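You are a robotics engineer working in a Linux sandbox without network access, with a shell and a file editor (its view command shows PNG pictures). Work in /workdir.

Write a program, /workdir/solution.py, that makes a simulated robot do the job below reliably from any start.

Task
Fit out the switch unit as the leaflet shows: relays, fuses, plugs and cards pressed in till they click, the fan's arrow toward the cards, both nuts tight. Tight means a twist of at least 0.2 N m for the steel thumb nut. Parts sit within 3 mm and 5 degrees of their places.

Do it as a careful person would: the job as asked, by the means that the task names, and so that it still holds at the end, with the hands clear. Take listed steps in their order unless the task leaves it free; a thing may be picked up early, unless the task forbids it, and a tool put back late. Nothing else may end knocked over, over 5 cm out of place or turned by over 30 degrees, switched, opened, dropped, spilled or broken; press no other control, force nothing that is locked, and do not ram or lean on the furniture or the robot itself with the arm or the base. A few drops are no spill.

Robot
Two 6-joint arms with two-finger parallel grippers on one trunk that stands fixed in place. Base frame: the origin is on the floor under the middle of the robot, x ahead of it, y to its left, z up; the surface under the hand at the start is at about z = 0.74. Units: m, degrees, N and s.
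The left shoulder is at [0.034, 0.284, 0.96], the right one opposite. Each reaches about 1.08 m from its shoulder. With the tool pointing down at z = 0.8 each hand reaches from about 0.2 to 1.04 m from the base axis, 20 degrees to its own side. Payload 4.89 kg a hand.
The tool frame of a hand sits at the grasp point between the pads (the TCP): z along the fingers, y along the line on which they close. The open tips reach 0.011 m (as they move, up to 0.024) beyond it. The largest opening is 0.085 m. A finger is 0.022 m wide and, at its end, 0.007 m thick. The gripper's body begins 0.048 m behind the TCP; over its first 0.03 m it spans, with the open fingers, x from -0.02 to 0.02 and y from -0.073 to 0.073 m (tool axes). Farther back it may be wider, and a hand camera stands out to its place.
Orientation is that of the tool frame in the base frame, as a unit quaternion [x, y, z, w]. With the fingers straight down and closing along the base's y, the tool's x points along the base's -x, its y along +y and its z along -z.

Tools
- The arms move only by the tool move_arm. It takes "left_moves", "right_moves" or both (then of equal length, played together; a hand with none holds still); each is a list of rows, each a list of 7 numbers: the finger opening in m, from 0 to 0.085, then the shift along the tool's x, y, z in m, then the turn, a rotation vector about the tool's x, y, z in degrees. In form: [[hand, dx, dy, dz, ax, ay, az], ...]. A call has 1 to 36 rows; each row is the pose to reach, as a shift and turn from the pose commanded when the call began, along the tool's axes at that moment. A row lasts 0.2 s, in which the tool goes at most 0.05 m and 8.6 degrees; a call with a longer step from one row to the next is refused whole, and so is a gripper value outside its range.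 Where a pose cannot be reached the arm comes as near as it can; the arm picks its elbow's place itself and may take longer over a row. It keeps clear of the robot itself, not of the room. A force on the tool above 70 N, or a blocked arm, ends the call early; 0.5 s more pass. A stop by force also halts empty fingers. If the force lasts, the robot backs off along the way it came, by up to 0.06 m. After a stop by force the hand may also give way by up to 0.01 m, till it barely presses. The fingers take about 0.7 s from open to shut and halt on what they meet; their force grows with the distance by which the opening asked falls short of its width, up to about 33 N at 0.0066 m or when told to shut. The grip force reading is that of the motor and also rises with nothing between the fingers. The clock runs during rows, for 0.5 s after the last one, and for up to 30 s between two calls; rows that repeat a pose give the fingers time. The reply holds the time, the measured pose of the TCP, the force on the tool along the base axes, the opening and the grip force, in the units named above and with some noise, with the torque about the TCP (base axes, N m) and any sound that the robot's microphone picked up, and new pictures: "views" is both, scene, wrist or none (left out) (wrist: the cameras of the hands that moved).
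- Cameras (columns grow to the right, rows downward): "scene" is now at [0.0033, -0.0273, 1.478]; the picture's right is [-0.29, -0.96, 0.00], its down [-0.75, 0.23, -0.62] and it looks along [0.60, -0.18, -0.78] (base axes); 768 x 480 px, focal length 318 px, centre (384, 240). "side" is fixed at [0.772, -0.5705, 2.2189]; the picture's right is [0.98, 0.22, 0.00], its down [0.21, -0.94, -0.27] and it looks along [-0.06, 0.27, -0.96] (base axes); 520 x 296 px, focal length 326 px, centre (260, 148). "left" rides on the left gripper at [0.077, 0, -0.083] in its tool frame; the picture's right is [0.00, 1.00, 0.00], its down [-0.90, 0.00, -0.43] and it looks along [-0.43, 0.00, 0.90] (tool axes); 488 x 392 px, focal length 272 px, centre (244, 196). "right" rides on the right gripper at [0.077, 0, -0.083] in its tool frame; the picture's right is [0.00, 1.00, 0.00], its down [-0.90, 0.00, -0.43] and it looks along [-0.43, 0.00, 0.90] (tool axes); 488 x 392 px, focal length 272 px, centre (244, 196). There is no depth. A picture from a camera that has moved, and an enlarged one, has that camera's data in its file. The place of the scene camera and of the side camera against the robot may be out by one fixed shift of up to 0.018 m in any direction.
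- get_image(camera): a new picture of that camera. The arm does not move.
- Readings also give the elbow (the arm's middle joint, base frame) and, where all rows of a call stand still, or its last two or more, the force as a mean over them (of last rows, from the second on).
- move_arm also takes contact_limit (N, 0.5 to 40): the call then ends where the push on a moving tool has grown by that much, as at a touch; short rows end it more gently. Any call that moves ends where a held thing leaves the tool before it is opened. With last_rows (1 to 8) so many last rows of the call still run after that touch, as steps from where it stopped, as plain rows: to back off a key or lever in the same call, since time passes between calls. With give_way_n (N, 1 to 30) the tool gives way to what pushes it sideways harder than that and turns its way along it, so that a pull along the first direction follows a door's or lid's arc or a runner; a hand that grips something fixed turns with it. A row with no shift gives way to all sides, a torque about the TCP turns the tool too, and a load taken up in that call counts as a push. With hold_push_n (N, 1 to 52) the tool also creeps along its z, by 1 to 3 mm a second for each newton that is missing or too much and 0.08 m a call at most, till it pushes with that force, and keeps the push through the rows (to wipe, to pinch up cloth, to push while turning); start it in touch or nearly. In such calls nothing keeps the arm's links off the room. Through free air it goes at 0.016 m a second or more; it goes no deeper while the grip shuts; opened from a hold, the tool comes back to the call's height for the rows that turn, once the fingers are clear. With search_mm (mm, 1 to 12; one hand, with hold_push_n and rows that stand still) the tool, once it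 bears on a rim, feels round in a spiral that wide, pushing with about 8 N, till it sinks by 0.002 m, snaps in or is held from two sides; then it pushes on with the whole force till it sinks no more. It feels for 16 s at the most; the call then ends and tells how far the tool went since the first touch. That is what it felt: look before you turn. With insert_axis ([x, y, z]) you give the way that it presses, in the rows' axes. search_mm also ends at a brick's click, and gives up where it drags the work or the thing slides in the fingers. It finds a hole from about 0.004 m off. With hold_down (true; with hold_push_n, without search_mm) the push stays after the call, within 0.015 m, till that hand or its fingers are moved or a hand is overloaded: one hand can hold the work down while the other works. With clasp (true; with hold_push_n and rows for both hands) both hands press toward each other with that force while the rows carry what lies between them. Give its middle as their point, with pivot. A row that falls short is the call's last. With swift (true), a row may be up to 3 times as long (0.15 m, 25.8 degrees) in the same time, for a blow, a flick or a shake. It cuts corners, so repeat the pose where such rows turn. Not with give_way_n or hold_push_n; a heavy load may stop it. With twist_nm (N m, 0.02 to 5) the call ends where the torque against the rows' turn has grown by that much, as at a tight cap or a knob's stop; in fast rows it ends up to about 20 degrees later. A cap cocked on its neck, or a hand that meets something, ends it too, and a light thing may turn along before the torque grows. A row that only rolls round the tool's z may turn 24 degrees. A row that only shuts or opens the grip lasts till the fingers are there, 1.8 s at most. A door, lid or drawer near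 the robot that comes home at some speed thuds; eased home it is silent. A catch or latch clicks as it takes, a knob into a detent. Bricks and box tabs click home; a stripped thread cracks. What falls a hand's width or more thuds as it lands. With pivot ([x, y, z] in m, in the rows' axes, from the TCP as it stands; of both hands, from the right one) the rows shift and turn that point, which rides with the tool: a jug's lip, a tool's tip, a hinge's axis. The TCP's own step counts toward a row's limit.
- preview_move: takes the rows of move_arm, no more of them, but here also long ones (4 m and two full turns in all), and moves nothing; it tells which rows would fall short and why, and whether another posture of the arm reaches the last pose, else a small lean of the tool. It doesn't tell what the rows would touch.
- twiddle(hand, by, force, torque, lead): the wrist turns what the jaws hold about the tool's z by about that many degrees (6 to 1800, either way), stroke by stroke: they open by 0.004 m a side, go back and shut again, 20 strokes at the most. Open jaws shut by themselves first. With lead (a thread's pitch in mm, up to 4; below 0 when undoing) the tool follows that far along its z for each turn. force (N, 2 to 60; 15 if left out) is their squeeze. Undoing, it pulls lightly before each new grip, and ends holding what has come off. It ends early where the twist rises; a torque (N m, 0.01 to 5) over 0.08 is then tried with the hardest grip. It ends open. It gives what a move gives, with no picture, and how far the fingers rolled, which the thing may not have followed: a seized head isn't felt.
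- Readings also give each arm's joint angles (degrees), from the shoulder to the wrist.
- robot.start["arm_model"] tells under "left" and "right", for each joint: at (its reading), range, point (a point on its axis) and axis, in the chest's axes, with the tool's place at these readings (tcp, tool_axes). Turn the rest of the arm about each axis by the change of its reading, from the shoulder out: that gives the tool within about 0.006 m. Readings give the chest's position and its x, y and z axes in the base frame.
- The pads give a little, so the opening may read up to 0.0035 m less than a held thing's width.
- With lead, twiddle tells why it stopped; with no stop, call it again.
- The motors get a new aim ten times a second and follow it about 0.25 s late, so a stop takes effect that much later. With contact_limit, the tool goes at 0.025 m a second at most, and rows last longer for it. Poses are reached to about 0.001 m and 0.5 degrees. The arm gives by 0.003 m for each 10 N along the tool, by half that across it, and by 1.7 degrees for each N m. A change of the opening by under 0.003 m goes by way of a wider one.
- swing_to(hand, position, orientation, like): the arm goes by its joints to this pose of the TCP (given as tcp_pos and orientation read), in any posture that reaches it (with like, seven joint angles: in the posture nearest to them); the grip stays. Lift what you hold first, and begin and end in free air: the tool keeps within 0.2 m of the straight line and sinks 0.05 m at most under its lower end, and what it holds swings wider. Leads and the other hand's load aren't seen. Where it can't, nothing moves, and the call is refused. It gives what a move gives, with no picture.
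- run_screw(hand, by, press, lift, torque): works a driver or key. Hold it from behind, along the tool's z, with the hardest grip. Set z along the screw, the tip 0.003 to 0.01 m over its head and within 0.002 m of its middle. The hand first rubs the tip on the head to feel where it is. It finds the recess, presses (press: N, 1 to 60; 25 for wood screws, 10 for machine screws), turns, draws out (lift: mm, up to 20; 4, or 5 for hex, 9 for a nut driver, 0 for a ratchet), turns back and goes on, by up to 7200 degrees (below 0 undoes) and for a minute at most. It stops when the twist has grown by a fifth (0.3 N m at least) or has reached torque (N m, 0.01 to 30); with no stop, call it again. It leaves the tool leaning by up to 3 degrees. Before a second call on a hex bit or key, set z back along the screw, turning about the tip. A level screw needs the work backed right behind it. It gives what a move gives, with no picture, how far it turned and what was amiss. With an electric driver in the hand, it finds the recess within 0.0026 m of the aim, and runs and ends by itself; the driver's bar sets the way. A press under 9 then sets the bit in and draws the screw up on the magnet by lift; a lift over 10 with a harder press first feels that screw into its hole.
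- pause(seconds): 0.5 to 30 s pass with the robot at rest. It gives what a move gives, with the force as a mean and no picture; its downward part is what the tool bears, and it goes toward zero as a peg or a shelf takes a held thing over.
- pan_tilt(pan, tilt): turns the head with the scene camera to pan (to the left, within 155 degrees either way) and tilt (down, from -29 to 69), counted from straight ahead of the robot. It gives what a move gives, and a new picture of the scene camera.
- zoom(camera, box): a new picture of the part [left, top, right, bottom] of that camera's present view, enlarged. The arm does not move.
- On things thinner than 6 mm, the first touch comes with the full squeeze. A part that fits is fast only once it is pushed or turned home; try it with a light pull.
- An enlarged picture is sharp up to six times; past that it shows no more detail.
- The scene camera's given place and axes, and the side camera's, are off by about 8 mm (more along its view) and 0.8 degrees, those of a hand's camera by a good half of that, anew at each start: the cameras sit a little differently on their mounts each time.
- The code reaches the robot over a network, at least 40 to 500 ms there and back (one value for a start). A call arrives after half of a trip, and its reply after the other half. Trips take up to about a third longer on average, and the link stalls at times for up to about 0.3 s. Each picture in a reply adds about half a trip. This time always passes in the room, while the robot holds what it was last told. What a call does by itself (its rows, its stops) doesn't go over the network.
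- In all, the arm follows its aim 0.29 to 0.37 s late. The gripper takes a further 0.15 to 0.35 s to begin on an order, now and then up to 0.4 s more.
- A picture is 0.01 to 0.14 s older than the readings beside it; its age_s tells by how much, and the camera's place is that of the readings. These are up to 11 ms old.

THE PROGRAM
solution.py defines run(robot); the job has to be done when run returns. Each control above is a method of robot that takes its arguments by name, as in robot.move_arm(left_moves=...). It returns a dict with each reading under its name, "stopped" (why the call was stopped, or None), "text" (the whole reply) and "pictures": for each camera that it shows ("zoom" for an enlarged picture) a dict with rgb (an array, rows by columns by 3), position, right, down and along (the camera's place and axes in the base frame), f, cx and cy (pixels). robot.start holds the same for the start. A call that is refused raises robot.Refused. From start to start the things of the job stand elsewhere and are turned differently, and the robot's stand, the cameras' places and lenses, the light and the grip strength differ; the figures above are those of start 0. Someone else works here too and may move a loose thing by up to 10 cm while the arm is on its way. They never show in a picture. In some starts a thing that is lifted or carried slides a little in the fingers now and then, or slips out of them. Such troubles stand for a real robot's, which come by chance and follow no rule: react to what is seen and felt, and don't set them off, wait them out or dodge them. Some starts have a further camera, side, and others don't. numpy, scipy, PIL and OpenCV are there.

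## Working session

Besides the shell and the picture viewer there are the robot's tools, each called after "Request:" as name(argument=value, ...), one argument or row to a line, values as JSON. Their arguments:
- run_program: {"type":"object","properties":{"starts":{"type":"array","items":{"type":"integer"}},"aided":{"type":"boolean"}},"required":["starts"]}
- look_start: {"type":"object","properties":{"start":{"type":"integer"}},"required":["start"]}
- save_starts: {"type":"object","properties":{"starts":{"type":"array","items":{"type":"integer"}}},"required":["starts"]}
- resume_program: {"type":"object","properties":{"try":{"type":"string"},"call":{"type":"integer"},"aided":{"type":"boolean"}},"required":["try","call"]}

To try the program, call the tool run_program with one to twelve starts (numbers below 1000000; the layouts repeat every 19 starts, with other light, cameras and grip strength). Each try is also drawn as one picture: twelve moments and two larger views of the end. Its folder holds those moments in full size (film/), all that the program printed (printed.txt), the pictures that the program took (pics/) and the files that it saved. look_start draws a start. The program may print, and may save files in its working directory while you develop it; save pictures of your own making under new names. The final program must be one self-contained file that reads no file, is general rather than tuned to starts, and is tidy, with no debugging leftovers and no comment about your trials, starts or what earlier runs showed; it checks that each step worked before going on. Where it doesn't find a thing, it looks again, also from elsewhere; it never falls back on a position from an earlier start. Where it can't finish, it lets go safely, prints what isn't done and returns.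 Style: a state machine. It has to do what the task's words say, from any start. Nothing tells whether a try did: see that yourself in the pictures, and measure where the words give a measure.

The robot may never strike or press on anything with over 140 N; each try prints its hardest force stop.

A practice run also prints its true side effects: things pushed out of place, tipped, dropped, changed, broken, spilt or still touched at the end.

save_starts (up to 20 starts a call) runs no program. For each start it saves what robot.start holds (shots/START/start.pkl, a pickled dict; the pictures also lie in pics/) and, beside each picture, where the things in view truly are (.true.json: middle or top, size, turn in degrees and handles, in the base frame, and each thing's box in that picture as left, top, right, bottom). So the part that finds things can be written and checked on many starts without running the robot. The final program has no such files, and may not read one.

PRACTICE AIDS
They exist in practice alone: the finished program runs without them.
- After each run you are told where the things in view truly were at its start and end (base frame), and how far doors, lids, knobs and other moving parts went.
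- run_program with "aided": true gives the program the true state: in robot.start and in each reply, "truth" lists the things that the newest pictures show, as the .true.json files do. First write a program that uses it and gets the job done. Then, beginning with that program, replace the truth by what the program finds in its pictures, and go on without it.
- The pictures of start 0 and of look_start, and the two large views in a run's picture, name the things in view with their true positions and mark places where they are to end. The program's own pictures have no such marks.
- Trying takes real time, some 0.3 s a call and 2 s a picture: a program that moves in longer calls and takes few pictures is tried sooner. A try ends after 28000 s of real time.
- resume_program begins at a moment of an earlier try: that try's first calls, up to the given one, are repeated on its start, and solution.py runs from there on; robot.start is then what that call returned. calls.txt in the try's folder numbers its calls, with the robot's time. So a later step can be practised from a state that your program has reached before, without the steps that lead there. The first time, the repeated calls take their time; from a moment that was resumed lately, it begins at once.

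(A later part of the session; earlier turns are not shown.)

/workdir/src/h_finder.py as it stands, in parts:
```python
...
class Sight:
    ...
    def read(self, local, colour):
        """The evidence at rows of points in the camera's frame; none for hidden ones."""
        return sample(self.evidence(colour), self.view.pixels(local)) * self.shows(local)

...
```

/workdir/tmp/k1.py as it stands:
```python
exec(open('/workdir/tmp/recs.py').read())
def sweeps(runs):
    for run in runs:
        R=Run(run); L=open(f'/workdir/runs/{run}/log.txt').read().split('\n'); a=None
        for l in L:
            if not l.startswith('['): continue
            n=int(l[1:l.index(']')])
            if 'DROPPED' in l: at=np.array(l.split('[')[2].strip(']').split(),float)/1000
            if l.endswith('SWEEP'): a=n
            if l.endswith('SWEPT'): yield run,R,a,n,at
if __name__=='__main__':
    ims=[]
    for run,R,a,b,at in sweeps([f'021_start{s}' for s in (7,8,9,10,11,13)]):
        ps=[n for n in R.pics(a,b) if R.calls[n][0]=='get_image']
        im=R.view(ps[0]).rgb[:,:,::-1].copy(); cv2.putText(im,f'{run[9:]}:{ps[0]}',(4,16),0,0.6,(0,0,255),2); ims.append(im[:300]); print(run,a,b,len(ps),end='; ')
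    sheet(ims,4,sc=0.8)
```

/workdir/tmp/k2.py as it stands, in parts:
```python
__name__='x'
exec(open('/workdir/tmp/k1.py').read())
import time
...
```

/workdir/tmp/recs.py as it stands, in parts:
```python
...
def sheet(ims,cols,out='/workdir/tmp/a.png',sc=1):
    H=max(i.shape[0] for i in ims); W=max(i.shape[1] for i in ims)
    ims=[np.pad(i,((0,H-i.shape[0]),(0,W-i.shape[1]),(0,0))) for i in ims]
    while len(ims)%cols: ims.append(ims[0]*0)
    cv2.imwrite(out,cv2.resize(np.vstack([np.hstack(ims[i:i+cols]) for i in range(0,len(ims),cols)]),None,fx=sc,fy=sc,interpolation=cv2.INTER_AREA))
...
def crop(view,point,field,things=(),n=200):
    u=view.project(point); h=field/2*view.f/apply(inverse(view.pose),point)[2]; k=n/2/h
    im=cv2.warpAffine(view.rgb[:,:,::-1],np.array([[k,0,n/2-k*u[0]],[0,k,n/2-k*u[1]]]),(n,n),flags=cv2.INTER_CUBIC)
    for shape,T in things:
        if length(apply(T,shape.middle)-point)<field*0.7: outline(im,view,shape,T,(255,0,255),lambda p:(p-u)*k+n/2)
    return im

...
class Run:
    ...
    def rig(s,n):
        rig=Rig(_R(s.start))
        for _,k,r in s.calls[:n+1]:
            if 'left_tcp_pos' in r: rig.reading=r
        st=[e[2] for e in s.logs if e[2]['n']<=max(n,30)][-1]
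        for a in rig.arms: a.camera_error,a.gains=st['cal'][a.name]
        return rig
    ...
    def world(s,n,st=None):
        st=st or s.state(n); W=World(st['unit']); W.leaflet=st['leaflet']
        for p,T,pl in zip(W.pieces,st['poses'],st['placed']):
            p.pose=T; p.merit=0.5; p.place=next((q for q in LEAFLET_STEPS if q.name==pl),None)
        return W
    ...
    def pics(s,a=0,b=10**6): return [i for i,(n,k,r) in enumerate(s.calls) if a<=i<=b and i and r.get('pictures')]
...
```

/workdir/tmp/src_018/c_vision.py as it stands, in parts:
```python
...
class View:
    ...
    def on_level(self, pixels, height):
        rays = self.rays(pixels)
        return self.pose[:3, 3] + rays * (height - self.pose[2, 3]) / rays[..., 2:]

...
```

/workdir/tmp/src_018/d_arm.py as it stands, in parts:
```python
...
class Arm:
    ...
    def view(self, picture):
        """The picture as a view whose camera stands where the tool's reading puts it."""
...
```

View /workdir/tmp/a.png

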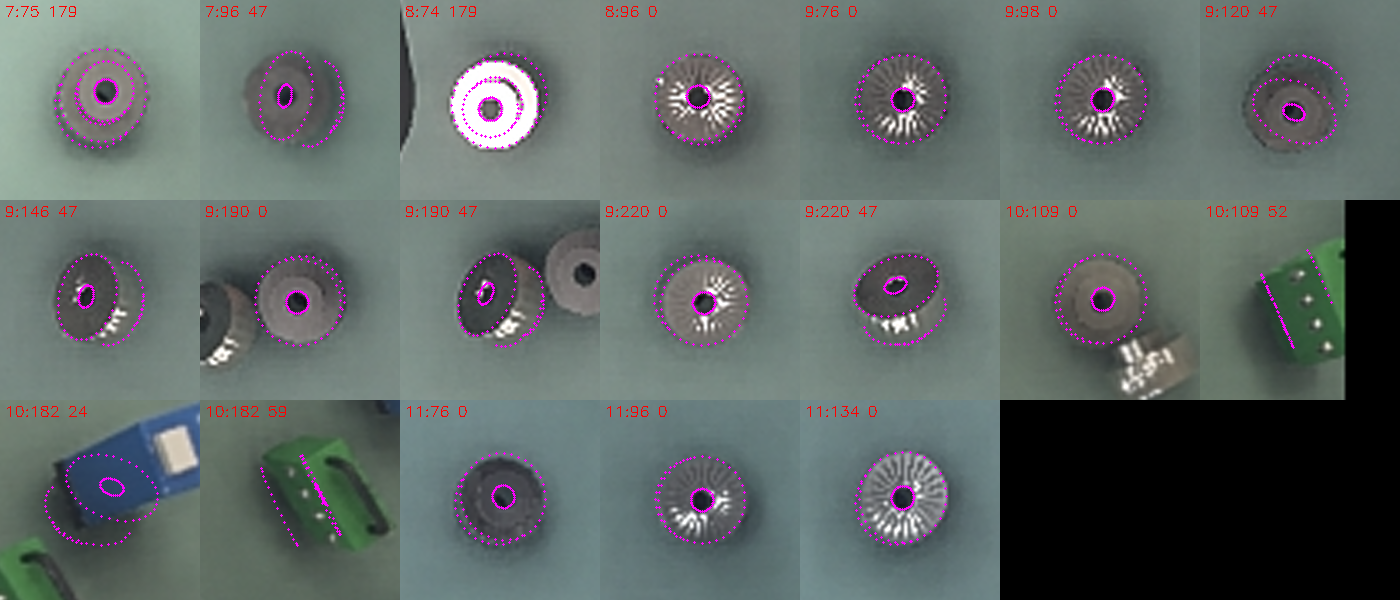

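```bash
cd /workdir && export OMP_NUM_THREADS=1 OPENBLAS_NUM_THREADS=1; cat > tmp/k3.py <<'E'
__name__='x'
exec(open('/workdir/tmp/k1.py').read())
import pickle
# close-up pairs after the first drop
S=[]
for s in (7,8,9,10,11,13):
    run=f'021_start{s}'; R=Run(run); first=next(a for r,_,a,b,at in sweeps([run]))
    z=[n for n in R.pics(first) if R.calls[n][0]=='zoom']
    for n in z:
        if n+2 in z and n-2 not in z or (n-2 in z and n-4 in z and n+2 in z and n-6 not in z):
            v=[R.view(n),R.view(n+2)]
            if abs(R.rig(n).left.width-0.085)>0.002 or abs(R.rig(n).right.width-0.085)>0.002: continue
            p=np.mean([x.on_level(x.size/2,R.world(n).level+0.011) for x in v],0)
            S.append((run,n,p))
pickle.dump(S,open('/workdir/tmp/nutpairs.pkl','wb'))
ims=[];R=None
for run,n,p in S:
    R=Run(run)
    for m in (n,n+2):
        im=crop(R.view(m),p,0.055,n=150); cv2.putText(im,f'{run[9:]}:{m}',(4,12),0,0.4,(0,0,255),1); ims.append(im)
sheet(ims,10)
E
python3 tmp/k3.py
```

```text
Traceback (most recent call last):
  File "/workdir/tmp/k3.py", line 7, in <module>
    run=f'021_start{s}'; R=Run(run); first=next(a for r,_,a,b,at in sweeps([run]))
                                           ~~~~^^^^^^^^^^^^^^^^^^^^^^^^^^^^^^^^^^^
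  File "/workdir/tmp/k3.py", line 7, in <genexpr>
    run=f'021_start{s}'; R=Run(run); first=next(a for r,_,a,b,at in sweeps([run]))
                                                                    ~~~~~~^^^^^^^
  File "<string>", line 10, in sweeps
UnboundLocalError: cannot access local variable 'at' where it is not associated with a value
```

View /workdir/tmp/a.png

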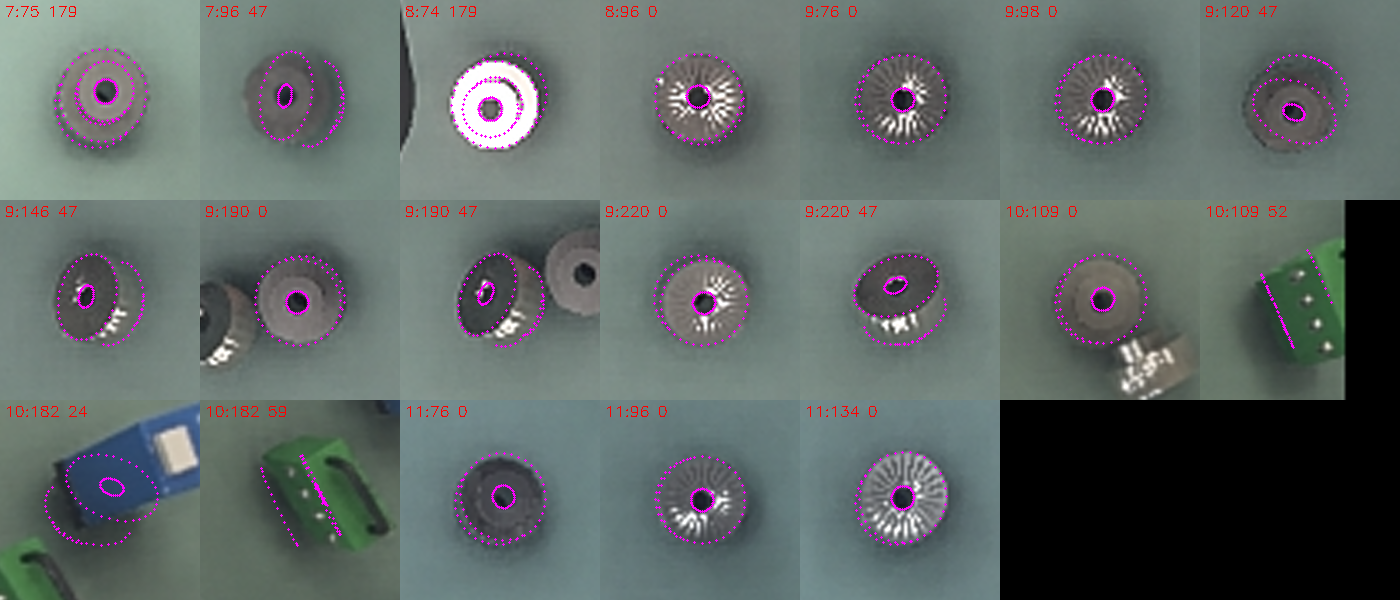

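```bash
cd /workdir; ls; ls src; wc -l src/*; cat build.sh; ls runs | tail -30; diff -rq src tmp/src_018
```

```text
__pycache__
build.sh
dev
pics
runs
shots
solution.py
src
start0
tmp
a_geometry.py
b_models.py
c_vision.py
d_arm.py
e_world.py
f_pilot.py
g_calibration.py
h_finder.py
i_scout.py
j_planner.py
k_hands.py
l_job.py
   263 src/a_geometry.py
   145 src/b_models.py
   268 src/c_vision.py
   219 src/d_arm.py
    71 src/e_world.py
   101 src/f_pilot.py
    86 src/g_calibration.py
   398 src/h_finder.py
   119 src/i_scout.py
   231 src/j_planner.py
   216 src/k_hands.py
   203 src/l_job.py
  2320 total
#!/bin/bash
# dev: with logging; final: log lines stripped
cd /workdir
if [ "$1" = final ]; then cat src/[a-z]_*.py | grep -v '^\s*log(' > solution.py; else cat src/[a-z]_*.py dev/log.py > solution.py; fi
python3 -m pyflakes solution.py 2>/dev/null; python3 -m py_compile solution.py && wc -l solution.py
017_start39
017_start49
017_start5
017_start50
017_start57
017_start9
018_start58
018_start62
018_start65
018_start67
018_start68
018_start69
018_start70
018_start71
018_start74
018_start75
019_start2
019_start3
019_start4
019_start6
020_start2
020_start3
020_start4
020_start6
021_start10
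021_start11
021_start13
021_start7
021_start8
021_start9
Files src/a_geometry.py and tmp/src_018/a_geometry.py differ
Files src/b_models.py and tmp/src_018/b_models.py differ
Files src/h_finder.py and tmp/src_018/h_finder.py differ
```

```bash
cd /workdir; cat src/a_geometry.py src/b_models.py
```

```text
"""Fits out the switch unit: relays, fuses, plugs, cards, fan, filter, retaining bar and thumb nuts.

The hand cameras are calibrated on the unit and survey the bench. A state machine then takes each part
through plan, grip, carry, insert and verify, by way of the bench where one grip or one hand won't do.
"""

import collections
import contextlib
import functools
import itertools

import cv2
import numpy as np
from scipy.spatial.transform import Rotation

cv2.setNumThreads(1)

MM = 0.001
X, Y, Z = np.eye(3)


# ---------------------------------------------------------------- poses (4 x 4, or stacks of them)

def pose(position=(0, 0, 0), rotation=np.eye(3)):
    T = np.zeros(np.broadcast_shapes(np.shape(position)[:-1], np.shape(rotation)[:-2]) + (4, 4))
    T[..., :3, :3], T[..., :3, 3], T[..., 3, 3] = rotation, position, 1
    return T


def shift(x=0.0, y=0.0, z=0.0):
    return pose((x, y, z))


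def turn(axis, degrees):
    return pose(rotation=Rotation.from_rotvec(np.multiply.outer(np.radians(degrees), axis)).as_matrix())


def nudge(six):
    """Pose of a shift (m) and a rotation vector (rad)."""
    return pose(six[:3], cv2.Rodrigues(np.asarray(six[3:6], float))[0])


def inverse(T):
    back = np.swapaxes(T[..., :3, :3], -1, -2)
    return pose(-(back @ T[..., :3, 3:])[..., 0], back)


def apply(T, points):
    points = np.asarray(points)
    return points @ np.swapaxes(T[..., :3, :3], -1, -2) + (T[..., None, :3, 3] if points.ndim > 1 else T[..., :3, 3])


def rotation_vector(T):
    """In degrees."""
    return np.degrees(Rotation.from_matrix(T[..., :3, :3]).as_rotvec())


def length(v):
    return np.linalg.norm(v, axis=-1)


def unit_vector(v):
    return v / np.maximum(length(v), 1e-12)[..., None]


def angle_of(cosine):
    return np.degrees(np.arccos(np.clip(cosine, -1, 1)))


def gap_between(A, B):
    """Distance (m) and angle (degrees) between poses."""
    return length(A[..., :3, 3] - B[..., :3, 3]), angle_of(((A[..., :3, :3] * B[..., :3, :3]).sum((-1, -2)) - 1) / 2)


def lean(T):
    """How far (degrees) a tool or a camera points away from straight down."""
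    return angle_of(-T[..., 2, 2])


def heading(T):
    """Where a frame's x axis points (degrees), seen from above."""
    return np.degrees(np.arctan2(T[..., 1, 0], T[..., 0, 0]))


def levelled(up):
    """The shortest turn that brings the direction `up` upright."""
    axis = np.cross(up, Z)
    return turn(unit_vector(axis) if length(axis) > 1e-9 else X, angle_of(unit_vector(np.asarray(up, float))[2]))


def wrap(degrees):
    return (degrees + 180) % 360 - 180


def ramp(value, start, end):
    return np.clip((value - start) / (end - start), 0, 1)


def around(middle, half):
    return middle - half, middle + half


def spans(ranges):
    """Lower and upper ends (m) of ranges given in mm; a number r means (-r, r)."""
    return np.array([sorted(r) if np.ndim(r) else (-r, r) for r in ranges], float).T * MM


# ---------------------------------------------------------------- shapes

CORNERS = np.array(list(itertools.product((0, 1), repeat=3)))
SIDES = unit_vector(np.array([v for v in itertools.product(range(-3, 4), repeat=3) if max(np.abs(v)) == 3], float))


class Shape:
    """Coloured boxes, each (colour, x range, y range, z range) in mm; edges and faces are sampled at spacing and grain."""

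    def __init__(self, boxes, spacing=1.5, grain=None):
        self.colours = np.array([box[0] for box in boxes] + ["none"])
        self.lo, self.hi = np.array([spans(box[1:]) for box in boxes]).transpose(1, 0, 2)
        self.corners = self.lo[:, None] + CORNERS * (self.hi - self.lo)[:, None]
        self.points = self.corners.reshape(-1, 3)
        self.middle = (self.lo.min(0) + self.hi.max(0)) / 2
        self.radius = length(self.points - self.middle).max()
        self.spacing, self.grain = spacing * MM, grain * MM if grain else self.radius / 6

    def edges(self):
        """Points along all edges, with their directions."""
        points, tangents = [], []
        for lo, hi, corners in zip(self.lo, self.hi, self.corners):
            for axis, direction in enumerate(np.eye(3)):
                count = min(int((hi - lo)[axis] / self.spacing + 1e-6), 30)
                steps = (np.arange(count) + 0.5) / max(count, 1) * (hi - lo)[axis]
                for corner in corners[CORNERS[:, axis] == 0]:
                    points.append(corner + steps[:, None] * direction)
                    tangents.append(np.tile(direction, (count, 1)))
        return np.vstack(points), np.vstack(tangents)

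    def patches(self):
        """Small patches that tile all boxes: rows of middle, outward normal times area, and box."""
        for box, (lo, hi) in enumerate(zip(self.lo, self.hi)):
            counts = np.ceil((hi - lo) / self.grain).astype(int)
            ticks = [a + (np.arange(n) + 0.5) / n * (b - a) for a, b, n in zip(lo, hi, counts)]
            for axis, (end, sign) in itertools.product(range(3), ((lo, -1), (hi, 1))):
                area = np.delete((hi - lo) / counts, axis).prod()
                for point in itertools.product(*ticks[:axis], [end[axis]], *ticks[axis + 1:]):
                    yield (*point, *np.eye(3)[axis] * sign * area, box)

    def skin(self):
        """The patches with a clear colour: middles, normals times area (mm²), colours, and which show from each side."""
        rows = np.array(list(self.patches()))
        points, normals, colours = rows[:, :3], rows[:, 3:6] / MM ** 2, self.colours[rows[:, 6].astype(int)]
        outside = points + unit_vector(normals) * 0.05 * MM
        shows = np.array([self.cast(eye, outside - eye)[0] > 1 for eye in self.middle + SIDES])
        keep = shows.any(0) & ~np.isin(colours, ("dull", "board"))
        shows |= SIDES @ normals.T < 0
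        return points[keep], normals[keep], colours[keep], shows[:, keep]

    def crossings(self, origin, rays, grow):
        """Where each ray enters and leaves each box's slab along each axis."""
        scale = (1 / np.where(np.abs(rays) < 1e-9, 1e-9, rays)).astype(np.float32).T[:, :, None]
        a = (self.lo - grow - origin).astype(np.float32).T[:, None] * scale
        b = (self.hi + grow - origin).astype(np.float32).T[:, None] * scale
        return np.minimum(a, b), np.maximum(a, b)

    def cast(self, origin, rays, grow=0.0):
        """Per ray: the multiple of it at which a box is met, that box (-1: none) and the face's axis."""
        enter, leave = self.crossings(origin, rays, grow)
        near = enter.max(0)
        near[(near > leave.min(0)) | (near < 0)] = np.inf
        box, index = near.argmin(1), np.arange(len(rays))
        depth = near[index, box]
        return depth, np.where(np.isfinite(depth), box, -1), enter[:, index, box].argmax(0)


class RoundShape(Shape):
    """Coloured cylinders about the z axis, each (colour, radius, z range) in mm."""

    def __init__(self, cylinders):
        super().__init__([(colour, radius, radius, heights) for colour, radius, heights in cylinders])
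        self.points = self.edges[0][::3]

    def edges(self):
        ring = turn(Z, np.arange(0, 360, 10.0))
        points = [ring[:, :3, 0] * hi[0] + Z * z for lo, hi in zip(self.lo, self.hi) for z in (lo[2], hi[2])]
        return np.vstack(points), np.tile(ring[:, :3, 1], (len(points), 1))

    def contours(self):
        """Points along the rims and flanks, their directions, and which of them mark an edge from each side."""
        rims, flanks = [], []
        for lo, hi in zip(self.lo, self.hi):
            ring = turn(Z, np.linspace(0, 360, int(6 + 800 * hi[0]), endpoint=False))
            rims += [(T[:3, 0] * hi[0] + Z * z, T[:3, 1]) for T in ring for z in (lo[2], hi[2])]
            flanks += [(out * hi[0] + Z * z, Z) for out in turn(Z, np.arange(0, 360, 15.0))[:, :3, 0]
                       for z in np.arange(lo[2] + 2.5 * MM, hi[2], 6 * MM)]
        points, tangents = np.array(rims + flanks, np.float32).swapaxes(0, 1)
        shows = np.array([self.cast(eye, points - eye, -0.05 * MM)[0] > 0.999 for eye in self.middle + SIDES])
        grazing = np.abs(unit_vector(SIDES[:, :2] + 1e-9) @ unit_vector(points[:, :2]).T) < 0.135
        shows &= (tangents[:, 2] == 0) | grazing & (np.abs(SIDES[:, 2:]) < 0.75)
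        keep = shows.any(0)
        return points[keep], tangents[keep], shows[:, keep]

    def patches(self):
        for box, (lo, hi) in enumerate(zip(self.lo, self.hi)):
            r, tall, arc = hi[0], hi[2] - lo[2], 2 * np.pi / 18
            for out in turn(Z, np.arange(0, 360, 20.0))[:, :3, 0]:
                for share in (1 / 6, 1 / 2, 5 / 6):
                    yield (*out * r + Z * (lo[2] + share * tall), *out * r * arc * tall / 3, box)
                    for end, sign in ((lo, -1), (hi, 1)):
                        yield (*out * r * share + Z * end[2], *Z * sign * r * share * arc * r / 3, box)

    def crossings(self, origin, rays, grow):
        enter, leave = super().crossings(origin, rays, grow)
        square = (rays[:, :2] ** 2).sum(1)[:, None] + 1e-12
        nearest = -(rays[:, :2] @ origin[:2])[:, None] / square
        rest = nearest ** 2 - (origin[:2] @ origin[:2] - (self.hi[:, 0] + grow) ** 2) / square
        half = np.where(rest > 0, np.sqrt(np.abs(rest)), -1.0)
        enter[:2], leave[:2] = nearest - half, nearest + half
        return enter, leave


class Obstacles:
    """The boxes of several things, each (shape, pose), in one frame."""

    def __init__(self, things):
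        self.centres = np.vstack([apply(T, (shape.lo + shape.hi) / 2) for shape, T in things])
        self.halves = np.vstack([(shape.hi - shape.lo) / 2 for shape, _ in things])
        self.axes = np.vstack([np.tile(T[:3, :3], (len(shape.lo), 1, 1)) for shape, T in things])

    def distances(self, points):
        """From each point to each box."""
        flat = self.axes.transpose(1, 0, 2).reshape(3, -1)
        local = (points @ flat).reshape(points.shape[:-1] + self.centres.shape) - np.einsum("mji,mj->mi", self.axes, self.centres)
        return length(np.maximum(np.abs(local) - self.halves, 0))

    def nearest(self, points):
        """From each point to the nearest box."""
        batches = np.array_split(np.reshape(points, (-1, 3)), np.size(points) // 6000 + 1)
        return np.concatenate([self.distances(batch).min(1) for batch in batches]).reshape(np.shape(points)[:-1])

    def clearance(self, shape, poses, enough):
        """The least gap, up to `enough`, that the shape leaves at each pose (by separating axes)."""
        gaps = np.full(len(poses), float(enough))
        centres, halves = (shape.lo + shape.hi) / 2, (shape.hi - shape.lo) / 2
        for first in range(0, len(poses), 200):
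            which, box = np.nonzero(self.distances(apply(poses[first:first + 200], shape.middle)) < shape.radius + enough)
            which += first
            back = poses[which, :3, :3].transpose(0, 2, 1)
            axes, offset = back @ self.axes[box], (back @ (self.centres[box] - poses[which, :3, 3])[..., None])[..., 0]
            extent = (np.abs(axes) @ self.halves[box][..., None])[..., 0]
            rough = functools.reduce(np.maximum, (np.abs(offset[:, i, None] - centres[:, i]) - halves[:, i]
                                                  - extent[:, i, None] for i in range(3)))
            pair, own = np.nonzero(rough < enough)
            axes, offset = axes[pair], offset[pair] - centres[own]
            theirs = axes.transpose(0, 2, 1)
            tests = unit_vector(np.concatenate([theirs] + [np.cross(e, theirs) + 1e-6 for e in np.eye(3)], 1))
            fine = (np.abs(tests @ offset[..., None]) - np.abs(tests) @ halves[own][..., None]
                    - np.abs(tests @ axes) @ self.halves[box[pair]][..., None])[..., 0].max(1)
            np.minimum.at(gaps, which[pair], np.maximum(rough[pair, own], fine))
        return gaps


# ---------------------------------------------------------------- the unit, its bench and its parts
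# Unit frame: the middle of the board's top face, x to the right, y to the rear. Part frames: the middle
# of the foot, with the unit's axes once the part is fitted. "dull" marks boxes with no edges to rely on.

BOARD_HEIGHT = 30.2 * MM
FRONT_ROW, REAR_ROW = -58.1, 43.1
RELAY_X = (-155.1, -117.1, -79.1, -41.0)
FUSE_X = (-3.9, 21.1, 46.1, 71.1)
PLUG_X = (103.3, 132.3, 161.3)
PLUG_HALF_LENGTH = (22.75, 11.35, 15.1)
CARD_X = (-124.0, -90.0, -56.0, -22.0)
FAN_X, FILTER_X = 95.3, 145.3
POST_X, POST_Y, POST_TOP, STUD_TOP = (-161.0, 15.0), 72.1, 75.7, 94.0
RACK_SLOT_X, RACK_FLOOR = (-74.0, -37.0, 0.0, 37.0, 74.0), 4.0


def unit_boxes():
    boxes = [("grey", 179.9, 94.9, (-30.2, -2.3)), ("board", 175, 90, (-2.3, 0)),
             ("dull", 198, 11, (-30.2, -27)), ("dull", 193, 5, (-27, -24))]
    boxes += [("black", around(x, 12), around(FRONT_ROW, 15.45), (0, 13.6)) for x in RELAY_X]
    boxes += [("black", around(x, 6.45), around(FRONT_ROW, 16.95), (0, 15.6)) for x in FUSE_X]
    boxes += [("dull", around(x, 5), (12, 61), (0, 10.8)) for x in CARD_X]
    for x, half in zip(PLUG_X, PLUG_HALF_LENGTH):
        half += 1.3
        for s in (-1, 1):
            boxes += [("green", (x + s * 6.75, x + s * 4.4), around(FRONT_ROW, half), (0, 12.3)),
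                      ("green", around(x, 4.4), (FRONT_ROW + s * half, FRONT_ROW + s * (half - 2.35)), (0, 12.3))]
    for s in (-1, 1):
        boxes += [("white", (-138, -8), (REAR_ROW + s * 34.25, REAR_ROW + s * 43.1), (0, 66.8)),
                  ("white", (75.3, 157.4), (REAR_ROW + s * 30.8, REAR_ROW + s * 36), (0, 33.5))]
        boxes += [("white", span, (REAR_ROW + s * 26.1, REAR_ROW + s * 30.8), (0, 33.5))
                  for span in ((75.3, 82.3), (108.4, 140.7), (149.9, 157.4))]
    for x in POST_X:
        boxes += [("dull", around(x, 6), around(POST_Y, 6), (0, POST_TOP)),
                  ("dull", around(x, 3), around(POST_Y, 3), (POST_TOP, STUD_TOP))]
    return boxes


UNIT = Shape(unit_boxes(), spacing=3)

# The unit is bolted to its bench. Bench frame: the unit's, but at the height of the bench top.
BENCH = Shape([("dull", 900, (-700, 500), (-100, 0)), ("dull", 900, (335, 500), (0, 900))])
BENCH_X, BENCH_Y = (-0.495, 0.68), (-0.46, 0.335)

# The leaflet leans back on its stand, somewhere behind the unit. Its drawings, as x and z ranges.
LEAFLET = Shape([("print", 218, (-2, 8), (0, 305)), ("print", 200, (8, 130), (0, 280))])
LEAFLET_LEAN = turn(X, -30)
DRAWINGS = [((-192, -108), (205, 245)), ((-198, -30), (282, 296)), ((-75, 180), (192, 245)), ((-180, -28), (100, 132)),
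            ((18, 92), (110, 138)), ((122, 195), (110, 138)), ((-150, -45), (22, 68)), ((42, 172), (12, 80))]


class Kind:
    """A sort of part.

    colour: the one it is spotted by (heart: its middle). faces: pairs of faces to grip, each as (axis of closing, the box between
    them). rests: the directions that may point up as it lies; it may be put down on the first `steady` of
    them. twins: the turns that leave it the same. guises: those that leave it the same but for a small mark.
    """

    def __init__(self, name, shape, colour, faces, rests, steady, twins=(), guises=()):
        self.name, self.shape, self.colour, self.steady = name, shape, colour, steady
        self.faces = [("xyz".index(axis), *spans(box)) for axis, *box in faces]
        self.twins, self.guises = (pose(shape.middle) @ np.array([np.eye(4), *turns]) @ pose(-shape.middle)
                                   for turns in (twins, guises))
        self.heart = shape.corners[shape.colours[:-1] == colour].mean((0, 1))
        turns = [levelled(up) @ pose(-shape.middle) for up in rests]
        self.rests = np.array([shift(z=-apply(T, shape.points)[:, 2].min()) @ T for T in turns])

    def off_rest(self, T):
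        """The angle (degrees) by which the part at a pose is tipped from the nearest of its rests."""
        return angle_of((T[..., 2, :3] @ (self.rests[:, None] @ self.twins)[..., 2, :3].reshape(-1, 3).T).max(-1))


HALF_TURN = (turn(Z, 180),)
KIT_TRAY = Kind("kit tray", Shape([("black", 90.1, 88.1, (0, 16.2))], spacing=4), "black", [], [Z], 0, HALF_TURN)
RACK = Kind("card rack", Shape([("black", 92.2, 46.1, (0, 26))], spacing=3), "black", [], [Z], 0, HALF_TURN)


def relay(colour):
    shape = Shape([("dull", 7.5, 9.6, (0, 9)), ("black", 10.7, 13.95, (9, 13.2)),
                   (colour, 10.65, 13.85, (13.2, 43.6)), ("white", 5.5, (-12.4, -5.5), (43.6, 46.7))])
    faces = [(axis, 10.7, 13.9, (10, 43.6)) for axis in "yx"] + [("z", 6, (-12, 9), (0, 46.7))]
    return Kind(colour + " relay", shape, colour, faces, [Z, X, -X, Y, -Y], 3, guises=HALF_TURN)


def fuse(colour):
    shape = Shape([("grey", 0.5, around(s * 8.1, 4), (0, 12.3)) for s in (-1, 1)]
                  + [(colour, 3.5, 14, (12.3, 30.1)), (colour, 4.35, 14.4, (30.1, 32.9))], spacing=1.2)
    faces = [("y", 3.8, 14.3, (12.3, 32.9)), ("x", 4.2, 14, (20, 32.9)), ("z", 3, 12, (0, 32.9)),
             ("z", 3.5, 14, (12.3, 32.9))]
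    return Kind(colour + " fuse", shape, colour, faces, [(1, 0, 0.04), -Z, Y, Z], 1, HALF_TURN)


def plug(size, half, wire):
    shape = Shape([("green", 3.9, half - 1.4, (0, 9)), ("green", 6.9, half, (9, 27.3)),
                   (wire, 1.3, half - 4, (34, 36.7))]
                  + [(wire, 1.3, around(s * (half - 3.8), 1.3), (27.3, 34)) for s in (-1, 1)])
    faces = [(axis, 6.9, half, (9, 27.3)) for axis in "yx"]
    return Kind(size + " plug", shape, "green", faces, [Z, X, Y], 2, HALF_TURN)


def card(colour):
    shape = Shape([("board", 0.8, 38.1, (8.5, 70.9)), ("board", 0.8, (-29, 16), (0, 8.5)), (colour, 9.1, 40, (70.9, 73.8)),
                   (colour, 5.8, (-38, 3.8), (73.8, 90.8))], spacing=2)
    faces = [("x", 5.9, (-24, 3.8), (73.8, 90.8)), ("y", 5.8, (-38, 3.8), (73.8, 90.8))]
    kind = Kind(colour + " card", shape, colour, faces, [(1, 0, 0.117), (-1, 0, 0.117), Z], 2, guises=HALF_TURN)
    kind.rests[2, 2, 3] += RACK_FLOOR * MM
    return kind


RELAYS = [relay("orange"), relay("blue")] * 2
FUSES = [fuse(colour) for colour in ("orange", "red", "yellow", "blue")]
PLUGS = [plug(*row) for row in zip(("long", "short", "medium"), PLUG_HALF_LENGTH, ("red", "white", "black"))]
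CARDS = [card(colour) for colour in ("red", "white", "yellow", "purple")]
FAN = Kind("fan", Shape([("black", 12.45, 29.9, (0, 59.9)), ("yellow", (0, 11), 7, (59.9, 60)),
                         ("yellow", (-4, 0), 13, (59.9, 60)), ("yellow", (-9, -4), 6, (59.9, 60))], spacing=2.5),
           "black", [(axis, 12.45, 29.9, (0, 60)) for axis in "xyz"], [Z, X, -X, Y, -Y, -Z], 6,
           guises=[turn(X, roll) @ turn(Z, flip) for roll in (0, 90, 180, 270) for flip in (0, 180)][1:])
FILTER = Kind("filter", Shape([("grey", 4, 30, (0, 60))], spacing=2),
              "grey", [(axis, 4, 30, (0, 60)) for axis in "xyz"], [X, -X, Z], 3)
BAR = Kind("bar", Shape([("blue", 99.2, 8.9, (0, 10))], spacing=2, grain=3.5),
           "blue", [(axis, 20, 8.9, (0, 10)) for axis in "yz"], [Z, Y], 1, [turn(axis, 180) for axis in (Z, X, Y)])
NUT = Kind("nut", RoundShape([("steel", 12.7, (5, 16)), ("dull", 8, (0, 5)), ("black", 3.3, (-0.1, 16.1))]),
           "steel", [("y", 8, 13, (5, 16))], [Z, X, -Z, (0.73, 0, 0.68)], 2, turn(Z, np.arange(30, 360, 30.0)))

# A part is home when it stands less than this above its seat, and straight when tipped by less than this (degrees).
HOME, STRAIGHT = 1.2 * MM, 2.8
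# A place: its part's pose in the unit frame, how far above that the part first meets it, and if it clicks.
Place = collections.namedtuple("Place", "name kind seat depth clicks")


def place(name, kind, x, y, foot, mouth, clicks=False):
    return Place(name, kind, shift(x * MM, y * MM, foot * MM), (mouth - foot) * MM, clicks)


LEAFLET_STEPS = (
    [place(f"relay K{i + 1}", RELAYS[i], x, FRONT_ROW, 4.8, 13.6, True) for i, x in enumerate(RELAY_X)]
    + [place(f"fuse F{i + 1}", FUSES[i], x, FRONT_ROW, 3.3, 15.6, True) for i, x in enumerate(FUSE_X)]
    + [place(f"plug X{i + 1}", PLUGS[i], x, FRONT_ROW, 3.5, 12.3, True) for i, x in enumerate(PLUG_X)]
    + [place(f"card in slot {i + 1}", CARDS[i], x, REAR_ROW, 2.4, 58.3, True) for i, x in enumerate(CARD_X)]
    + [place("filter", FILTER, FILTER_X, REAR_ROW, 1.7, 33.5), place("fan", FAN, FAN_X, REAR_ROW, 1.7, 33.5),
       place("bar", BAR, sum(POST_X) / 2, POST_Y, POST_TOP, STUD_TOP)]
    + [place(f"{side} nut", NUT, x, POST_Y, POST_TOP + 10, STUD_TOP) for side, x in zip(("left", "right"), POST_X)])
```

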